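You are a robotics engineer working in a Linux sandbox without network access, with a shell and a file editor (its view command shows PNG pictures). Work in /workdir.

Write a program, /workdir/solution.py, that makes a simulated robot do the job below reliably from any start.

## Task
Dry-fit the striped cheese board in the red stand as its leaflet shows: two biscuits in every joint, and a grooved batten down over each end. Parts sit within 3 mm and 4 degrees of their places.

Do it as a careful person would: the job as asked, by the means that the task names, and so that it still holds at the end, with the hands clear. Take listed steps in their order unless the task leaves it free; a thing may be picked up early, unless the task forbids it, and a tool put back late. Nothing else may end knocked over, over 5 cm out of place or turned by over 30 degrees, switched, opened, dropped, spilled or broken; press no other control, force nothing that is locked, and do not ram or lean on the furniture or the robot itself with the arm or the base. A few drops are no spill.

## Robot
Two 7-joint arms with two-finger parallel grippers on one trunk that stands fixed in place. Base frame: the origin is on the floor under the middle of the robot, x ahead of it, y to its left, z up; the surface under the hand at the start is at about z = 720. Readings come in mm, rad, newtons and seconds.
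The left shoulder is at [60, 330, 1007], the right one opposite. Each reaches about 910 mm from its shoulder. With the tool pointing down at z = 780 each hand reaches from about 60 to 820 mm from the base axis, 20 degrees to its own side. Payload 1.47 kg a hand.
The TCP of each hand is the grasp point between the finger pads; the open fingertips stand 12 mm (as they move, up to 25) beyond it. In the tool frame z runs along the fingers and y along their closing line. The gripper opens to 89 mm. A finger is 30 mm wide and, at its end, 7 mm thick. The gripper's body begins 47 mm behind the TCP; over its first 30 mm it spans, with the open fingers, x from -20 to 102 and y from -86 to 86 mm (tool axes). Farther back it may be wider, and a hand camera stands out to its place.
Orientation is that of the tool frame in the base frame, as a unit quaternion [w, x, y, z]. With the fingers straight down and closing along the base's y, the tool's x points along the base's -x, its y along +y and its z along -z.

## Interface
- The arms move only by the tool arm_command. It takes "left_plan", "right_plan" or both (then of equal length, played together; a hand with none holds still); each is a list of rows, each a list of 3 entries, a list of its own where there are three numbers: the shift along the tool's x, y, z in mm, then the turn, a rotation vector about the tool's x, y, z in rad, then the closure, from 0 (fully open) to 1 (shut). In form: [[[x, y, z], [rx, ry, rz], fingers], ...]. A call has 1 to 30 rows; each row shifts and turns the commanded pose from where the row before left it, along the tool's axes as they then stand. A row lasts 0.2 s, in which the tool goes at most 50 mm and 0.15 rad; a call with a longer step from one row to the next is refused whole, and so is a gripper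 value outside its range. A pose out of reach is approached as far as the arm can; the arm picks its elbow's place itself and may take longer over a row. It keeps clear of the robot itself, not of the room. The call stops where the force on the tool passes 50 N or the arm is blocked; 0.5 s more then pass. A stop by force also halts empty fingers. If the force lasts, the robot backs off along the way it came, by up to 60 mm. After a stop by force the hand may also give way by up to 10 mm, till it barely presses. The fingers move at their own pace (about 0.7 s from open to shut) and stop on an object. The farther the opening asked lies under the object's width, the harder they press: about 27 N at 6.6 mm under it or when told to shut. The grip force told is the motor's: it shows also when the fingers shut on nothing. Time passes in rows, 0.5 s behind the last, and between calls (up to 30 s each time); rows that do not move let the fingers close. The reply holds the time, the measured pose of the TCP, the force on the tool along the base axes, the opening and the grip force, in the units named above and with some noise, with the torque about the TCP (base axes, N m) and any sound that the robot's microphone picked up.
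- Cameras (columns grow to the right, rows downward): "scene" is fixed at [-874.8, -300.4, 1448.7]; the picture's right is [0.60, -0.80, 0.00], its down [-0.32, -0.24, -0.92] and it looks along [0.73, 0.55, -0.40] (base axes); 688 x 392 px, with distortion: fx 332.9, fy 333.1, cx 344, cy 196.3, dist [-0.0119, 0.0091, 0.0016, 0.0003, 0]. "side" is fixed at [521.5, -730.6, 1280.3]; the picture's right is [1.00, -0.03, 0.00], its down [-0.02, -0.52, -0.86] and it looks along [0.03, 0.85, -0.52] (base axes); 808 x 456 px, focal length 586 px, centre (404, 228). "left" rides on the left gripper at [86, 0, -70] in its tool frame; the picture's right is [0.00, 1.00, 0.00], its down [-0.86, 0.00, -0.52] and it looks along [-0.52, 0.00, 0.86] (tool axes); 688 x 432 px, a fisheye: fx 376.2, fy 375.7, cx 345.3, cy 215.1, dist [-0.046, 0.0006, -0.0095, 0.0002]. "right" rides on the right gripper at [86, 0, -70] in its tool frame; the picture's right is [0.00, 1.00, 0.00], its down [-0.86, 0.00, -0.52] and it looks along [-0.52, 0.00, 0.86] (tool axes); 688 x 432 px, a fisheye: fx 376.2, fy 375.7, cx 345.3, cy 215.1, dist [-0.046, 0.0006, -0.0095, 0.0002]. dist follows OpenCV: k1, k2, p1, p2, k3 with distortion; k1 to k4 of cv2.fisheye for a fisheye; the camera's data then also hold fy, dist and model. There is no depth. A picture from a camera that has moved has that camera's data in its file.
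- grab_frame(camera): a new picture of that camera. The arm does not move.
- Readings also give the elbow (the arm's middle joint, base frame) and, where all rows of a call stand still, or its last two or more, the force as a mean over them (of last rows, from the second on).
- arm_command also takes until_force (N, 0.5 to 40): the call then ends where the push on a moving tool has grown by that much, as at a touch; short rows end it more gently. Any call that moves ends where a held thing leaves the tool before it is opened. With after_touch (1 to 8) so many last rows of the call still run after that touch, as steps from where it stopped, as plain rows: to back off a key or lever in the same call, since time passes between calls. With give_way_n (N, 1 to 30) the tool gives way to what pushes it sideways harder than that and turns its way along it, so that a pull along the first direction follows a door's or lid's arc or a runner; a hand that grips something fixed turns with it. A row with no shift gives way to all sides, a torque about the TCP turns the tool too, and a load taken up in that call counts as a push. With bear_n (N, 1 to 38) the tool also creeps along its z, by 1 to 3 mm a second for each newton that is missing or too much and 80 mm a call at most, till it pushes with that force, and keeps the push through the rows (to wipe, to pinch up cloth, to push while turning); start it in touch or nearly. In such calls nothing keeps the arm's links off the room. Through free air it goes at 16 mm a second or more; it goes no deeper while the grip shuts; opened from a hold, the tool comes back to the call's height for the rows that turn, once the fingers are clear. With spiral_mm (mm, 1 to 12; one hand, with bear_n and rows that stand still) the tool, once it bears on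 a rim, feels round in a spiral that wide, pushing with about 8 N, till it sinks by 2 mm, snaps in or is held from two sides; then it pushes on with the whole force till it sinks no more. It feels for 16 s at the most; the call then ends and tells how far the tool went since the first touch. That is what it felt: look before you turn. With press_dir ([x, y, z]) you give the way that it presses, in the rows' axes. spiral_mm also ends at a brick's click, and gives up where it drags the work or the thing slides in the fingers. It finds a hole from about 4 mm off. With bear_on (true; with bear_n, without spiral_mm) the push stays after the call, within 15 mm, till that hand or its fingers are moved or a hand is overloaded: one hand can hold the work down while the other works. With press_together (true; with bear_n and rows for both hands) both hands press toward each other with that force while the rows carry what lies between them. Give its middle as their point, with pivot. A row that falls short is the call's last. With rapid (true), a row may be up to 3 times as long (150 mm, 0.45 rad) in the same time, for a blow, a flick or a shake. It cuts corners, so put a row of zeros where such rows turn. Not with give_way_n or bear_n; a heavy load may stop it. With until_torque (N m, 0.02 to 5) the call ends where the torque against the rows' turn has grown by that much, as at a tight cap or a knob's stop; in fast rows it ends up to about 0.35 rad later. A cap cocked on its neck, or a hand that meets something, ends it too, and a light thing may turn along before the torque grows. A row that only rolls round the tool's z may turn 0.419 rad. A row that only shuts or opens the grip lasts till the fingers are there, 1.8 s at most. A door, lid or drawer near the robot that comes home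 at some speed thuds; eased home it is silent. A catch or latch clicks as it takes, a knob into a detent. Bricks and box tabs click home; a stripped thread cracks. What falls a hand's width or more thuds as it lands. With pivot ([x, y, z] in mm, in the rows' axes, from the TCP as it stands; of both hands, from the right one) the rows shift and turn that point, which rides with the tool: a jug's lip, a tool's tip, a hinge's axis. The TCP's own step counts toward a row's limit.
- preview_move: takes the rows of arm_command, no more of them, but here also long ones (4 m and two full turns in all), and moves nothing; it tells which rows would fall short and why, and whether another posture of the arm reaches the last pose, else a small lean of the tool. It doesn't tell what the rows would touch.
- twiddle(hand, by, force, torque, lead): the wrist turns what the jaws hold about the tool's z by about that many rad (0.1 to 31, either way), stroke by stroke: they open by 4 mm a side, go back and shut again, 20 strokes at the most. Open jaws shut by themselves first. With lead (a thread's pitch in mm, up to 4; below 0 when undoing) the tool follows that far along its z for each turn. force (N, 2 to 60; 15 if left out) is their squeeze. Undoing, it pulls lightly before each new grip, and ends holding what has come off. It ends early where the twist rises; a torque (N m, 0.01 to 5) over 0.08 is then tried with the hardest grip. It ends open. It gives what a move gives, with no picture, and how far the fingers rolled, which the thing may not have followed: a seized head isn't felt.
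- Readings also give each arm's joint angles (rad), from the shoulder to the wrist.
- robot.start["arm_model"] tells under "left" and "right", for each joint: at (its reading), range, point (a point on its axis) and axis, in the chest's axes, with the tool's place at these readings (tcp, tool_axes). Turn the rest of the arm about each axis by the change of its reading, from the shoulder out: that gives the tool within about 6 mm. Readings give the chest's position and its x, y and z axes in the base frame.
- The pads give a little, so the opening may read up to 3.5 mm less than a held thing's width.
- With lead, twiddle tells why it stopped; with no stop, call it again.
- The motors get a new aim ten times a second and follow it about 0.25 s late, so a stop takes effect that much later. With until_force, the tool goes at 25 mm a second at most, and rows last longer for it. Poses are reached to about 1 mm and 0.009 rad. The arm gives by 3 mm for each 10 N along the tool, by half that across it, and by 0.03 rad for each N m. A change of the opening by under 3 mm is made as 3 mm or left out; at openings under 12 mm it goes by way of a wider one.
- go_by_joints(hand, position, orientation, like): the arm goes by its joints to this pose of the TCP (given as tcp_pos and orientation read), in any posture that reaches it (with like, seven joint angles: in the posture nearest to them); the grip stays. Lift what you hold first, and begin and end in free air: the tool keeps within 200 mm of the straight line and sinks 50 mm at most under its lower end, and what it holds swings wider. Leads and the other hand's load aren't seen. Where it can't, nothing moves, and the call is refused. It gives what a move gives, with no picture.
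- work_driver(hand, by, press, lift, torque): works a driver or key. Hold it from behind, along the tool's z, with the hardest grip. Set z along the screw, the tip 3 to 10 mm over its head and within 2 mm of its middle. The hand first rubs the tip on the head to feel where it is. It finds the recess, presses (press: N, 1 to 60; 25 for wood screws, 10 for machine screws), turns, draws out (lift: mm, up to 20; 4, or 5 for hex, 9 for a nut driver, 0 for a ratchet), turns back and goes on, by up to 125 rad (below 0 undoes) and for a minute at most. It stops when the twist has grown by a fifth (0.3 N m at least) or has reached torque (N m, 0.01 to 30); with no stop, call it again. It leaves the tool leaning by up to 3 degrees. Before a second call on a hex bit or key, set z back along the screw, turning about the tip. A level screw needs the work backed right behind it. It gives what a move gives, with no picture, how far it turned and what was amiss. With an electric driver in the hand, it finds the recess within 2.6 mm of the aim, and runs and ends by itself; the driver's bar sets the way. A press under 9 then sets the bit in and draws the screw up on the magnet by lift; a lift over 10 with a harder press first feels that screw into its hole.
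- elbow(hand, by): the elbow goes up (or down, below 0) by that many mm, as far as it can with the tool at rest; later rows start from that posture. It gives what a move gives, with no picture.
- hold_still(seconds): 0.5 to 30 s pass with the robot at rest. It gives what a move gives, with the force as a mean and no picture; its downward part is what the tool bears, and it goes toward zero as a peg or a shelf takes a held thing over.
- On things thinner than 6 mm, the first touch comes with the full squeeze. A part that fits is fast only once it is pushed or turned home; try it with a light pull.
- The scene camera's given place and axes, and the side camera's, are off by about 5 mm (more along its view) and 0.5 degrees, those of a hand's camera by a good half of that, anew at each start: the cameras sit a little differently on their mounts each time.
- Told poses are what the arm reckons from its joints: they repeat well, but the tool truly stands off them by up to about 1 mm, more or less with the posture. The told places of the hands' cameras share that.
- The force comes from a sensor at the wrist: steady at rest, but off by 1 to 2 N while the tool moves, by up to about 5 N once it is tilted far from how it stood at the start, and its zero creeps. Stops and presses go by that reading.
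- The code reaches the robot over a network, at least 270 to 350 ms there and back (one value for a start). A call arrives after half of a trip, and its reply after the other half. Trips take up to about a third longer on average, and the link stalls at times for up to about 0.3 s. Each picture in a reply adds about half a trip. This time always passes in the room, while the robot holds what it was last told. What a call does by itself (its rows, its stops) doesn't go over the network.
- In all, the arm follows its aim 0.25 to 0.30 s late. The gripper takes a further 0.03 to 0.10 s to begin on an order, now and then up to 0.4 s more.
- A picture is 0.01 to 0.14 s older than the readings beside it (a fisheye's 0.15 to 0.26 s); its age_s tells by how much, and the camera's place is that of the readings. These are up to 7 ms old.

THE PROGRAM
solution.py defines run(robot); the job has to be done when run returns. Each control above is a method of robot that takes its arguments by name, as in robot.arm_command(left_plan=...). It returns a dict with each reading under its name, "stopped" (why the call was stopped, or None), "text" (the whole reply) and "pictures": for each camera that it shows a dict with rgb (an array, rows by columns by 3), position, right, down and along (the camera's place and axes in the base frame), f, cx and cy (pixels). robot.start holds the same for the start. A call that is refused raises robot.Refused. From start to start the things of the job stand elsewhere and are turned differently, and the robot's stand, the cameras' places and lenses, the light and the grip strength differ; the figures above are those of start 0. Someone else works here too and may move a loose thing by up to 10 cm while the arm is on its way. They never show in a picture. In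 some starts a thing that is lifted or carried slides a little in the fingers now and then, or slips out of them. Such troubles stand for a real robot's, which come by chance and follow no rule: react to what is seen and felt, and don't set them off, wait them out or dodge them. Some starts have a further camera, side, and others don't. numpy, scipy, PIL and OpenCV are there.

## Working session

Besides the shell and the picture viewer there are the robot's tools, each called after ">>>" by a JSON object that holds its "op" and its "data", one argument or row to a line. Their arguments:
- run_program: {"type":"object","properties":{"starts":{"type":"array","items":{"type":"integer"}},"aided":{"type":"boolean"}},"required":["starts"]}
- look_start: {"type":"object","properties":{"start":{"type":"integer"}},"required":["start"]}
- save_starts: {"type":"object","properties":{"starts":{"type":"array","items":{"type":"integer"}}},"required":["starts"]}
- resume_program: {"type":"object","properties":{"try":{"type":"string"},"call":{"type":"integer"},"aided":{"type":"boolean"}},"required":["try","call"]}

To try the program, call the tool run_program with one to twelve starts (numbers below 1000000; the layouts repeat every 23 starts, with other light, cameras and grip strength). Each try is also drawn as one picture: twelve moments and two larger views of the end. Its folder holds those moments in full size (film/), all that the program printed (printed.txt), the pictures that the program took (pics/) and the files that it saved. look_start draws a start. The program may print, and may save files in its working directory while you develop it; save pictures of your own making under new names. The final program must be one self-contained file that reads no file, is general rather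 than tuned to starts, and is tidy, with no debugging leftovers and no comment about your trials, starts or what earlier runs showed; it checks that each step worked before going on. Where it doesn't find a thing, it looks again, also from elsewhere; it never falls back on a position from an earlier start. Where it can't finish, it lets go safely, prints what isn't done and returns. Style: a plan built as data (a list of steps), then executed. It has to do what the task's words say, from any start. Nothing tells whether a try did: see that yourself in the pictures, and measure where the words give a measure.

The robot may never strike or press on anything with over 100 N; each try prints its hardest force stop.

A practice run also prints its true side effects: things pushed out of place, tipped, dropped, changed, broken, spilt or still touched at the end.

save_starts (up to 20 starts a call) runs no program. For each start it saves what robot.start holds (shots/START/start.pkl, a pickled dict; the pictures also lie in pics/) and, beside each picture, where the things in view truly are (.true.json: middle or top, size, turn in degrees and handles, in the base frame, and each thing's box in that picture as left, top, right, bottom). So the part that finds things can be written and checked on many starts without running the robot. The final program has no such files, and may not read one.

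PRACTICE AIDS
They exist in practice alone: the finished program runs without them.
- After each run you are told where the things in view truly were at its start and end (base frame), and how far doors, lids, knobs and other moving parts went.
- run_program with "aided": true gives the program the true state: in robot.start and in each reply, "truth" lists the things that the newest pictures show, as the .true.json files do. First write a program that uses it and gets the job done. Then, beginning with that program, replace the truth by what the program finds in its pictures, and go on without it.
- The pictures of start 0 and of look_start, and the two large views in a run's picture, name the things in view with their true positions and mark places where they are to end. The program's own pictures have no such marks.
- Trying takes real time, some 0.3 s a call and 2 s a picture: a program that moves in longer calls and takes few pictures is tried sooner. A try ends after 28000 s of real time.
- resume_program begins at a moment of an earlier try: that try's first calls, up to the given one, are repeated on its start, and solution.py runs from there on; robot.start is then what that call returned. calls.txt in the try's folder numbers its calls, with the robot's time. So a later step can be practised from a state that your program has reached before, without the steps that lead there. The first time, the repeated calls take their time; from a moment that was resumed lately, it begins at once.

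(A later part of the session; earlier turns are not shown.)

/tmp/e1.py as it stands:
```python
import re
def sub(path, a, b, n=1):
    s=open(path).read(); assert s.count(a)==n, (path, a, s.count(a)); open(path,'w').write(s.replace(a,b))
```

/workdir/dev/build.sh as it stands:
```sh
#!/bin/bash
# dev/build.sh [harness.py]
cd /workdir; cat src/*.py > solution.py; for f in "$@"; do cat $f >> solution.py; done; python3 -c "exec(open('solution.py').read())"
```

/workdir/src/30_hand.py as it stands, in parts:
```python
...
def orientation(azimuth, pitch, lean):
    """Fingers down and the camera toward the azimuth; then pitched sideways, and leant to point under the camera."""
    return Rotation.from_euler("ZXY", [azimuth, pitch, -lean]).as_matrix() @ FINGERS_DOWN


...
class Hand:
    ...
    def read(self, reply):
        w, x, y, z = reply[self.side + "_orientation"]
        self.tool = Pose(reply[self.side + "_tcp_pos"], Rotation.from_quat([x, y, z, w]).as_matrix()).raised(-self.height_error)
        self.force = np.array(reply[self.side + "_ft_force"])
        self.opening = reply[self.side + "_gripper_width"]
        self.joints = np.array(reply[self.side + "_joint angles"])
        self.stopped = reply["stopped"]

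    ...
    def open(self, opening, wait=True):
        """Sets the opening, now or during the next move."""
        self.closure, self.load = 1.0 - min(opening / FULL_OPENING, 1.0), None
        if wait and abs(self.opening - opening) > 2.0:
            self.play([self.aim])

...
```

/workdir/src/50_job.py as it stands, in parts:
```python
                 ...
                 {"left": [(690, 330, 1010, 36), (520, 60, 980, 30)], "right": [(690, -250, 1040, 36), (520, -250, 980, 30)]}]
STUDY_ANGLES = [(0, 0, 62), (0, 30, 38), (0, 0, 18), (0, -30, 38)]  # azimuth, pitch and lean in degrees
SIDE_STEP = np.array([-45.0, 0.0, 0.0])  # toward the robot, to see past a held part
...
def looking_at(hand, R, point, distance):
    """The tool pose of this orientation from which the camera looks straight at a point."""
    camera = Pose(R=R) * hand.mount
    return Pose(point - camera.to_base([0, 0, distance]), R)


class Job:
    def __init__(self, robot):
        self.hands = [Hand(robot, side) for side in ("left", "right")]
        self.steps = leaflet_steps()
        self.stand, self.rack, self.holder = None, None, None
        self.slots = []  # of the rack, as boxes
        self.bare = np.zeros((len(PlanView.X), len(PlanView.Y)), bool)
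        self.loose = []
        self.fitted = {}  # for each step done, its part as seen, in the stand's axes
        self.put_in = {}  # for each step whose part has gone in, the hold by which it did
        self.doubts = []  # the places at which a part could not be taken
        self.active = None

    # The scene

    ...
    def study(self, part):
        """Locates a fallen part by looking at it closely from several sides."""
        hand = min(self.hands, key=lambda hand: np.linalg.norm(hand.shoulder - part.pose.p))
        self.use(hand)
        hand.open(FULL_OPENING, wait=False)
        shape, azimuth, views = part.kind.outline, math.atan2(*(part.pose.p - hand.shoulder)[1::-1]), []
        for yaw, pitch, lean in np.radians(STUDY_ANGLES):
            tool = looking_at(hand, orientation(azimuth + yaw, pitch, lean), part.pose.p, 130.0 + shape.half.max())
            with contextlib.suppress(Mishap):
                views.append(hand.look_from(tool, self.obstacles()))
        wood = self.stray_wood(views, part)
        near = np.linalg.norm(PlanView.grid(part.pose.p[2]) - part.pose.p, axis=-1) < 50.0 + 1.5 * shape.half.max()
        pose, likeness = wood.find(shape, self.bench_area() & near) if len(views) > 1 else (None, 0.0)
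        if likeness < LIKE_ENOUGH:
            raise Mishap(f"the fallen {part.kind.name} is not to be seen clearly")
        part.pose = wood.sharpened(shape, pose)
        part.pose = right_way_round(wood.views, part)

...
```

```bash
cd /workdir && cat dev/fake.py; cat dev/h.py; cat dev/inj.py; cat dev/cfg.py
```

```text
# kinematic stand-in robot: tests planning and motion without pictures
__name__='x'
exec(open('/workdir/dev/t11.py').read())
from kin import Kin
class Fake:
    class Refused(Exception): pass
    def __init__(s,n):
        s.start=pickle.load(open(f'/workdir/shots/{n}/start.pkl','rb')); st=s.start
        s.K={h:Kin(st['arm_model'][h],np.array(st['chest position'])) for h in('left','right')}
        s.q={h:np.array(st[h+'_joint angles']) for h in s.K}; s.w={h:88.8 for h in s.K}; s.width={h:0 for h in s.K}
        s.aim={h:Pose(*s.K[h].fk(s.q[h])[:2]) for h in s.K}; s.t=0; s.events=[]; s.step=''
        s.start=dict(st,**s.reply())
    def reply(s):
        d={'stopped':None}
        for h in s.K:
            p,R=s.K[h].fk(s.q[h])[:2]; x,y,z,w=Rotation.from_matrix(R).as_quat()
            d.update({h+'_tcp_pos':p,h+'_orientation':[w,x,y,z],h+'_ft_force':[0,0,0],h+'_gripper_width':s.w[h],h+'_joint angles':s.q[h]})
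        return d
    def arm_command(s,**k):
        for h in s.K:
            worst=0
            for sh,rv,c in k.get(h+'_plan',[]):
                assert np.linalg.norm(sh)<=50 and np.linalg.norm(rv)<=.15
                s.t+=.2; s.w[h]=max((1-c)*89,s.width[h])
                for _ in range(2):
                    s.aim[h]=s.aim[h]*Pose(np.array(sh)/2,turn(np.array(rv)/2)) if _==0 else end
                    if _==0: end=(s.aim[h]*Pose(np.array(sh)/2,turn(np.array(rv)/2)).inverse())*Pose(sh,turn(rv))
                    s.q[h],e=s.K[h].ik(s.aim[h].p,s.aim[h].R,s.q[h],25)
                worst=max(worst,e)
            if worst>3: s.events.append(f'SHORT {h[0]} {worst:.0f} [{s.step}] {s.q[h].round(1)}')
        s.t+=.9
        return s.reply()
    def elbow(s,hand,by):
        a=(s.q[hand][0]-s.q[hand][2])/2; p,R=s.K[hand].fk(s.q[hand])[:2]
        if s.q[hand][5]>0: s.q[hand],_=s.K[hand].ik(p,R,REST_POSTURE+[a,0,-a,0,0,0,0])
        return s.reply()
    def go_by_joints(s,hand,position,orientation,like):
        R=q2R(orientation); q,e=s.K[hand].ik(np.array(position),R,like)
        P=np.array([s.K[hand].fk(x)[0] for x in np.linspace(s.q[hand],q,20)]); line=np.linspace(P[0],P[-1],60)
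        sink=min(P[0,2],P[-1,2])-P[:,2].min(); off=np.linalg.norm(P[:,None]-line,axis=2).min(1).max()
        if sink>45 or off>180: s.events.append(f'REFUSED {sink:.0f} {off:.0f} {s.q[hand].round(1)}'); raise s.Refused()
        s.q[hand]=q; s.aim[hand]=Pose(position,R); s.t+=4
        s.events.append(f'J{hand[0]}{like[0]:.1f}')
        return s.reply()
class DV:
    def behind(s,b): return s
    def uncovered(s): return s
edge_strength=lambda *a:0
Hand.view=lambda s,*a:DV()
def locate(views,shape,guess,*a,**k): return guess,1.0
Job.sight=lambda s,view,part:(part.pose,1.0)
_shut=Hand.shut
def shut(h,part,width): h.robot.width[h.side]=width; _shut(h,part,width); h.robot.width[h.side]=width
Hand.shut=shut
_open=Hand.open
def opn(h,*a,**k): h.robot.width[h.side]=0; _open(h,*a,**k)
Hand.open=opn
def survey(j):
    for hand in j.hands:
        j.use(hand); hand.open(FULL_OPENING)
        for *p,le in SURVEY_ROUNDS[0][hand.side]: hand.travel(Pose(p,orientation(0,0,math.radians(le))),j.obstacles())
    m=mk(LAY); j.stand,j.rack,j.holder,j.loose,j.bare=m.stand,m.rack,m.holder,m.loose,m.bare
    for p in j.loose:
        if p.kind is GROOVED_BATTEN: p.pose=Pose.level([round(p.pose.p[0],-1),round(p.pose.p[1],-1),811],np.pi/2)
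Job.survey=survey
_fit=Job.fit
def fit(j,step): j.hands[0].robot.step=step.name; return _fit(j,step)
Job.fit=fit
_aside=Job.set_aside
def aside(j,part,step):
    r=_aside(j,part,step); j.hands[0].robot.events.append('P'+part.kind.name[:3]+(str(r.pose.p[:2].round())+'%d'%np.degrees(r.pose.yaw) if r else '-none')); return r
Job.set_aside=aside
if os.environ.get('PATCH'): exec(os.environ['PATCH'])
for LAY in map(int,sys.argv[1:]):
    r=Fake((LAY+int(os.environ.get('SHIFT',0)))%23); t=time.time(); run(r); print(LAY,'t %d cpu %d'%(r.t,time.time()-t),' '.join(r.events),flush=True)


# ======== dev harness: logging only
import pickle as _pk, time as _time, traceback as _tb
np.set_printoptions(precision=1,suppress=True,linewidth=200)
_LOG=None; _N={'call':0,'pic':0,'t':0.0,'img':0}; _FITS=[]; _TR={}
def _log(*a):
    print('%4d %6.1f'%(_N['call'],_N['t']),*a,file=_LOG,flush=True)
def _d(pose,ref):
    d=ref.inverse()*pose; return 'd%s r%s'%(d.p,(1000*Rotation.from_matrix(d.R).as_rotvec()).round())
class _Robot:
    def __init__(s,r): s._r=r; s.start=r.start; s.Refused=r.Refused
    def __getattr__(s,name):
        f=getattr(s._r,name)
        def g(**k):
            d=f(**k); _N['call']+=1; _N['t']=d.get('time_s',_N['t'])
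            if name=='grab_frame':
                _N['pic']=_N['call']; _N['truth']=d.get('truth'); _TR[_N['call']]=d.get('truth')
            if d.get('stopped') or 'ound' in d['text'] : _log('   !',name,{a:b for a,b in k.items() if 'plan' not in a},str(d.get('stopped'))[:70],[l for l in d['text'].split('\n') if 'ound' in l])
            return d
        return g
def _wrap(obj,name,after=None,before=None):
    f=obj[name] if isinstance(obj,dict) else getattr(obj,name)
    def g(*a,**k):
        if before: before(*a,**k)
        try: r=f(*a,**k)
        except Mishap as e:
            if not getattr(e,'seen',0): _log('   MISHAP in',name,e); e.seen=1
            raise
        if after: after(r,*a,**k)
        return r
    if isinstance(obj,dict): obj[name]=g
    else: setattr(obj,name,g)
_SH={id(STAND_SHAPE):'stand',id(STAVE_SHAPE):'stave',id(BISCUIT_SHAPE):'biscuit',id(BATTEN_SHAPE):'batten',id(BATTEN_END):'batten',id(BATTEN_OUTLINE):'batten'}
def _after_locate(r,views,shape,guess,slack,leeway,floor=BENCH_Z+2,whole=True):
    if _N.get('quiet'): return
    v=views[0]
    T=_N.get('truth') or []; T=T.get('things',T) if isinstance(T,dict) else T
    T=sorted([t for t in T if isinstance(t,dict) and _SH[id(shape)] in t.get('name','') and 'centre' in t],key=lambda t:np.linalg.norm(t['centre']-r[0].p))
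    tr=' TRUE%s err%s yaw%s tilt%s'%(np.array(T[0]['centre']).astype(int),r[0].p-T[0]['centre'],T[0].get('yaw'),T[0].get('tilt')) if T else ''
    _log('      fit',_SH[id(shape)],'pic',getattr(v,'n',None),_d(r[0],guess),'q%.2f'%r[1],tr)
    _FITS.append(dict(n=getattr(v,'n',None),cam=(v.camera.p,v.camera.R),clear=cv2.imencode('.png',np.minimum(v.clear/2,255).astype(np.uint8))[1],shape=_SH[id(shape)],guess=(guess.p,guess.R),pose=(r[0].p,r[0].R),q=r[1],slack=slack,leeway=leeway,floor=floor))
_wrap(globals(),'locate',_after_locate)
def _tag(r,h,*a,**k): r.n=_N['pic']
_wrap(Hand,'view',_tag)
def _st(t):
    s=stance_of(t,0); return '%s az%d pi%d le%d'%(s[:3],*np.degrees(s[3:]).round())
_wrap(Hand,'travel',lambda r,h,goal,*a,**k:_log('    travel',h.side,_st(h.tool),'miss %.1f'%h.miss(h.aim),'q',h.joints))
_wrap(Hand,'settle',lambda r,h,goal,*a,**k:_log('    settle',h.tool.p-goal.p,'miss %.1f'%h.miss(goal),'f',h.force))
_wrap(Hand,'feel',lambda r,h,goal,*a,**k:_log('    feel',r,h.tool.p-goal.p,'f',h.force,'w',h.opening))
_wrap(Hand,'shut',lambda r,h,*a,**k:_log('    shut w',h.opening,'f',h.force,'err',h.tool.p-h.aim.p))
_wrap(Hand,'play')
_wrap(Hand,'take_posture',lambda r,h,like,o:_log('    posture',h.side,h.joints,'like',like))
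_wrap(Job,'lower',lambda r,*a,**k:_log('   lower -> %.1f'%r))
_wrap(Job,'see_fitted',lambda r,j,*a,**k:_log('   check',r and (r[0].p-r[1].p)@j.stand.R))
_wrap(Job,'check'); _wrap(Job,'put_back',None,lambda j,h:_log('PUTBACK'))
_wrap(Job,'recover',None,lambda j:_log('RECOVER',j.active.side,_st(j.active.tool),'w',j.active.opening))
_wrap(Job,'take_aim',lambda r,j,hold,step:_log('   aim',(r.pose.p-hold.part.pose.p)@j.stand.R,'%.0f'%(1000*turn_between(hold.part.pose.R,r.pose.R)[2])))
_wrap(Job,'fit',None,lambda j,step:_log('STEP',step.name))
_wrap(Job,'set_aside',None,lambda j,part,step:_log('ASIDE',part.kind.name,part.pose.p))
_wrap(Job,'take',None,lambda j,hold:_log('  take',hold.part.kind.name,hold.part.pose.p,'yaw %.1f'%np.degrees(hold.part.pose.yaw),hold.grip.hand.side,'tilt',hold.tilt))
def _true(kind,p):
    T=_N.get('truth') or []; T=T.get('things',T) if isinstance(T,dict) else T
    T=sorted([t for t in T if isinstance(t,dict) and _SH[id(kind.shape)] in t.get('name','') and 'centre' in t],key=lambda t:np.linalg.norm(t['centre']-p))
    return ' TRUE%s err%s yaw%s tilt%s'%(np.array(T[0]['centre']).astype(int),p-T[0]['centre'],T[0].get('yaw'),T[0].get('tilt')) if T else ''
def _pp(part): return '%s %s up%s yaw%d'%(part.kind.name[:8],part.pose.p,part.pose.R[2].round(2).tolist(),np.degrees(part.pose.yaw))+_true(part.kind,part.pose.p)
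_ST=[]
def _keep(tag,views,shape,pose,wooden,**k):
    _ST.append(dict(tag=tag,call=_N['call'],views=[dict(n=v.n,cam=(v.camera.p,v.camera.R),bench=v.bench,clear=cv2.imencode('.png',np.minimum(v.clear/2,255).astype(np.uint8))[1]) for v in views],shape=_SH[id(shape)],pose=pose and (pose.p,pose.R),wooden=[(b.pose.p,b.pose.R,b.half) for b in wooden],**k))
_wrap(StrayWood,'sharpened',lambda r,s,shape,guess:(_keep('sharp',s.raw,shape,r,s.wooden,guess=(guess.p,guess.R)),_log('   sharpened',_d(r,guess),'like %.2f'%s.likeness(shape,r))))
_wrap(globals(),'locate_offered',lambda r,views,shape,exp:(_keep('offer',views,shape,r,[],guess=(exp.p,exp.R)),_log('   offered',_d(r,exp),'%.2f'%mean_edge_strength(views,shape,r))))
_wrap(Job,'drag',lambda r,j,hold,shift:_log('  DRAGGED',shift,_pp(hold.part)))
_swinit=StrayWood.__init__
def _sw(s,views,wooden,*a): _swinit(s,views,wooden,*a); s.raw=views; s.wooden=wooden
StrayWood.__init__=_sw
_wrap(StrayWood,'find',lambda r,s,shape,area:(_keep('find',s.raw,shape,r[0],s.wooden,area=np.packbits(area),q=r[1]),_log('   find',_SH[id(shape)],r[0] and r[0].p,'like %.2f'%r[1])))
_wrap(Job,'study',lambda r,j,part:_log('  STUDIED',_pp(part)))
_wrap(Job,'see_offered',lambda r,j,g,grip:_log('  OFFERED',r,_pp(g.held())))
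_wrap(Job,'take_over',lambda r,j,g,grip:_log('  TAKEN OVER')); _wrap(Job,'retrieve')
_wrap(Job,'set_down',lambda r,*a,**k:_log('  SETDOWN',_pp(r)))
def _sv(r,j):
    _N['quiet']=0; _log('SURVEY stand',j.stand.p,'%.1f'%np.degrees(j.stand.yaw),[(p.kind.name[:3]+'F'*int(p.fallen),p.pose.p.round().tolist(),round(np.degrees(p.pose.yaw))) for p in j.loose])
_wrap(Job,'survey',_sv,lambda j:_N.update(quiet=1))
_run=run
_print=print
def print(*a,**k):
    if k: return _print(*a,**k)
    _print(str(' '.join(map(str,a)))[:110])
def run(robot):
    global _LOG
    _LOG=open('log.txt','w')
    try: _run(_Robot(robot))
    except Exception: _log(_tb.format_exc()); print(_tb.format_exc()[-600:])
    print('calls',_N['call'],'t',_N['t'])
    _pk.dump(_ST,open('strays.pkl','wb')); _pk.dump(_FITS,open('fits.pkl','wb')); _pk.dump(_TR,open('truth.pkl','wb'))


# ======== dev harness: drop injection
_INJ={'left':None,'right':None,'n':0,'done':set()}
def _arm(r,j,hold):
    pass
def _before_take(j,hold):
    i=_INJ['i']; rng=_INJ['rng']
    p=_PROB(i,hold.part.kind) if (i not in _INJ['done'] and not hold.part.fallen) else 0.0
    _INJ['pending']=(hold.grip.hand,int(rng.integers(*_ROWS)),i) if rng.random()<p else None
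_wrap(Job,'take',None,_before_take)
class _Inj:
    def __init__(s,r): s._r=r; s.start=r.start; s.Refused=r.Refused
    def __getattr__(s,name): return getattr(s._r,name)
    def arm_command(s,**k):
        P=_INJ.get('pending')
        if P and P[0].load and P[0].side+'_plan' in k:
            hand,n,i=P; key=hand.side+'_plan'; rows=k[key]
            if 'until_force' in k: _INJ['pending']=None
            elif n>=len(rows): _INJ['pending']=(hand,n-len(rows),i)
            else:
                _INJ['pending']=None; _INJ['done'].add(i); c=1-(hand.grip_width+10)/89
                d=s._r.arm_command(**{key:(rows[:n]+[[a,b,c] for a,b,_ in rows[n:n+3]]+[[[0,0,0],[0,0,0],c]])[:30]})
                d=s._r.arm_command(**{key:[[[0,0,0],[0,0,0],1.0]]}); _N['call']+=1
                _log('INJECTED',hand.load.kind.name,d[hand.side+'_tcp_pos']); d['stopped']='injected'
                return d
        return s._r.arm_command(**k)
_run2=run
class _Stop(Exception): pass
def _maybe_stop(j,step):
    if j.steps.index(step)>=_LAST: raise _Stop()
_fit0=Job.fit
def _fit1(j,step):
    _INJ['i']=j.steps.index(step); _maybe_stop(j,step)
    if _ONLY is None or _INJ['i'] in _ONLY: _fit0(j,step)
Job.fit=_fit1
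def run(robot):
    _INJ['rng']=np.random.default_rng(int(abs(robot.start['left_tcp_pos'][0]*1000+robot.start['pictures']['scene']['position'][0]*77))+_SEED)
    _run2(_Inj(robot))

_PROB=lambda i,kind:1.0
_ROWS=(4,24); _LAST=99; _SEED=0; _ONLY=(13,14)
```

```bash
cd /workdir && cp -r src dev/src_v7 && python3 - <<'E'
exec(open('/tmp/e1.py').read())
p='src/50_job.py'
sub(p,"STUDY_ANGLES = [(0, 0, 62), (0, 30, 38), (0, 0, 18), (0, -30, 38)]  # azimuth, pitch and lean in degrees","STUDY_ANGLES = [(0, 62), (30, 38), (0, 18), (-30, 38)]  # pitch and lean in degrees")
sub(p,"""        shape, azimuth, views = part.kind.outline, math.atan2(*(part.pose.p - hand.shoulder)[1::-1]), []
        for yaw, pitch, lean in np.radians(STUDY_ANGLES):
            tool = looking_at(hand, orientation(azimuth + yaw, pitch, lean), part.pose.p, 130.0 + shape.half.max())
""","""        shape, views = part.kind.outline, []
        azimuth = math.atan2(*(part.pose.p - hand.shoulder)[1::-1]) + next(self.study_turns)
        for pitch, lean in np.radians(STUDY_ANGLES):
            tool = looking_at(hand, orientation(azimuth, pitch, lean), part.pose.p, 130.0 + shape.half.max())
""")
sub(p,"""        self.active = None

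    # The scene""","""        self.study_turns = itertools.cycle((0.0, 0.3, -0.3))  # so that a second study of a part gives new pictures
        self.active = None

    # The scene""")
E
dev/build.sh && cat dev/t11.py | head -40 && time bash dev/all.sh
```

```text
# offline plan simulation
exec(open('/workdir/dev/env.py').read())
KINDS={k.name:k for k in(BOTTOM_STAVE,TOP_STAVE,MAPLE_STAVE,CHERRY_STAVE,OVAL_BISCUIT,GROOVED_BATTEN)}
class FR:
    start=pickle.load(open('/workdir/shots/0/start.pkl','rb'))
def desc(h):
    st=stance_of(h.tool(),0); g=h.grip
    return '%s az%d pi%d le%d t%d s%d'%(g.hand.side[0],*np.degrees(st[3:]).round(),h.tilt,max(g.hand.stretch(h.tool()),g.hand.stretch(h.tool(h.lift))))
def mk(s):
    d=pickle.load(open(f'/workdir/dev/lay{s}.pkl','rb')); j=Job(FR)
    j.stand=Pose(*d['stand']); j.rack=Box(Pose(*d['rack']),RACK/2)
    j.loose=[Part(KINDS[n],Pose(p,R),f) for n,p,R,f in d['parts']]
    j.holder=holder_of([p for p in j.loose if p.kind is GROOVED_BATTEN])
    j.bare=d['bare'].copy()
    for p in j.loose:
        if p.free: j.bare|=p.box.distance(PlanView.grid(p.pose.p[2]))<30
    return j
def sim(s,verbose):
    j=mk(s); out=[]
    def aside(part,step):
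        t=time.time(); grips=fitting_grips(j.hands,part.kind)+carrying_grips(j.hands,part)
        T=plan_setting_aside(taking_holds(grips,part),step.part.carried(j.stand),j.spots(part.kind),j.hands,j.obstacles(part),j.obstacles_at(step,part))
        if T is None: print('  CANNOT park',part.kind.name,part.pose.p); return
        print('  park',part.kind.name,part.pose.p[:2].round(),'->',T.put.part.pose.p[:2],round(np.degrees(T.put.part.pose.yaw)),'|',desc(T.take),'|',desc(T.put),'c%.1f %.1fs'%(T.cost,time.time()-t))
        j.loose.remove(part); j.loose.append(T.put.part); return T.put.part
    print('layout',s,j.stand.p[:2].round())
    for part,step in j.stave_steps()[1:]:
        if not plan_fitting(j.hands,part,step.part.carried(j.stand),j.obstacles_at(step,part)): aside(part,step)
    for step in j.steps:
        t=time.time(); k=step.part.kind; place=step.part.carried(j.stand)
        parts=sorted([p for p in j.loose if p.kind is k],key=lambda p:p.pose.p[0]*(1 if k is GROOVED_BATTEN else -1)); T=None
        for n,part in enumerate(parts):
            T=plan_fitting(j.hands,part,place,j.obstacles(part))
            if T: break
        if not T:
            part=aside(parts[0],step); T=part and plan_fitting(j.hands,part,place,j.obstacles(part))
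        if not T: print('  FAIL',step.name); part=part or parts[0]
        elif verbose or T.cost>6 or n: print('  ',step.name[:16],n,part.pose.p[:2].round(),desc(T.take),'|',desc(T.put),'al %d c%.1f %.1fs'%(T.take.grip.tool.to_base([0,0,24.5])[0],T.cost,time.time()-t))
        j.loose.remove(part); j.fitted[step.name]=step.part
if __name__=='__main__':
The board is dry-fitted.
0 t 487 cpu 7 Jr-0.1 Pbat[570.   0.]-119 Jl-0.1
The board is dry-fitted.
1 t 471 cpu 7 Jr-0.1 Jl-0.1 Jl-0.1 Jr-0.1 Pbat[570.   0.]-119
The board is dry-fitted.
2 t 497 cpu 7 Jl-0.1 Jr-0.1 Jr-0.1 Jl-0.1 Jl-0.1 Pbat[570.  40.]59
The board is dry-fitted.
3 t 495 cpu 8 Jr-0.1 Jr-0.1 Jr-0.1 Jl-0.1 Jr-0.1 Jr-0.1 Pbat[570.  20.]-119
The board is dry-fitted.
4 t 486 cpu 7 Jr-0.1 Jr-0.1 Pbat[570.  40.]59 Jl-0.1 Jr-0.1
The board is dry-fitted.
5 t 476 cpu 7 Jl0.7 Jr-0.1 Pbat[570.  -0.]-119
The board is dry-fitted.
6 t 489 cpu 7 Jr-0.1 Jl-0.1 Jr-0.1 Pbat[570.   0.]-119
The board is dry-fitted.
7 t 479 cpu 7 Jr-0.1 Jl-0.1 Pbat[570.  40.]59
The board is dry-fitted.
8 t 492 cpu 7 Jr-0.1 Jl-0.1 Jr-0.1 Pbat[570. -50.]-119
The board is dry-fitted.
9 t 466 cpu 6 Jr-0.1 Pbat[570.  -0.]-119
The board is dry-fitted.
10 t 507 cpu 8 Pche[600. -30.]60 Jr-0.1 Jr-0.1 Jr-0.1 Jl-0.1 Pbat[570.  -0.]-119
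The board is dry-fitted.
11 t 469 cpu 7 Jr-0.1 Jr-0.1 Jr-0.1 Jr-0.1 Jr-0.1 Pbat[570.  -0.]-119
The board is dry-fitted.
12 t 485 cpu 7 Jl-0.1 Jr-0.1 Pbat[570.   0.]-119
The board is dry-fitted.
13 t 480 cpu 7 Jr-0.1 Jr-0.1 Pbat[570.  -0.]-119
The board is dry-fitted.
14 t 491 cpu 7 Jr-0.1 Jl-0.1 Pbat[570.  -0.]-119
The board is dry-fitted.
15 t 468 cpu 7 Pche[530. 210.]90 Pbat[570.  30.]59
The board is dry-fitted.
16 t 478 cpu 6 Jr-0.1 Pbat[570.  40.]59 Jl-0.1
The board is dry-fitted.
17 t 473 cpu 6 Jr-0.1 Pbat[570.  10.]-119
The board is dry-fitted.
18 t 475 cpu 7 Jr-0.1 Pbat[570.  -0.]-119
The board is dry-fitted.
19 t 542 cpu 8 Jl-0.1 Jr-0.1 Jr-0.1 Jl-0.1 Jl-0.1 Pbat[610. -80.]89 Jr-0.1 Pbat[640.   0.]29 Jl-0.1
The board is dry-fitted.
20 t 482 cpu 7 Jr-0.1 Jl-0.1 Jl-0.1 Pbat[570.  10.]-119
The board is dry-fitted.
21 t 497 cpu 8 Pche[610.  30.]60 Jl-0.1 Jr-0.1 Pbat[570.  -0.]-119
The board is dry-fitted.
22 t 484 cpu 7 Jl-0.1 Jl-0.1 Jl-0.1 Jr-0.1 Pbat[570.   0.]-119
real	1m29.052s
user	2m48.639s
sys	0m1.806s
```

```bash
cd /workdir && dev/build.sh dev/h.py
```

```text
(no output)
```

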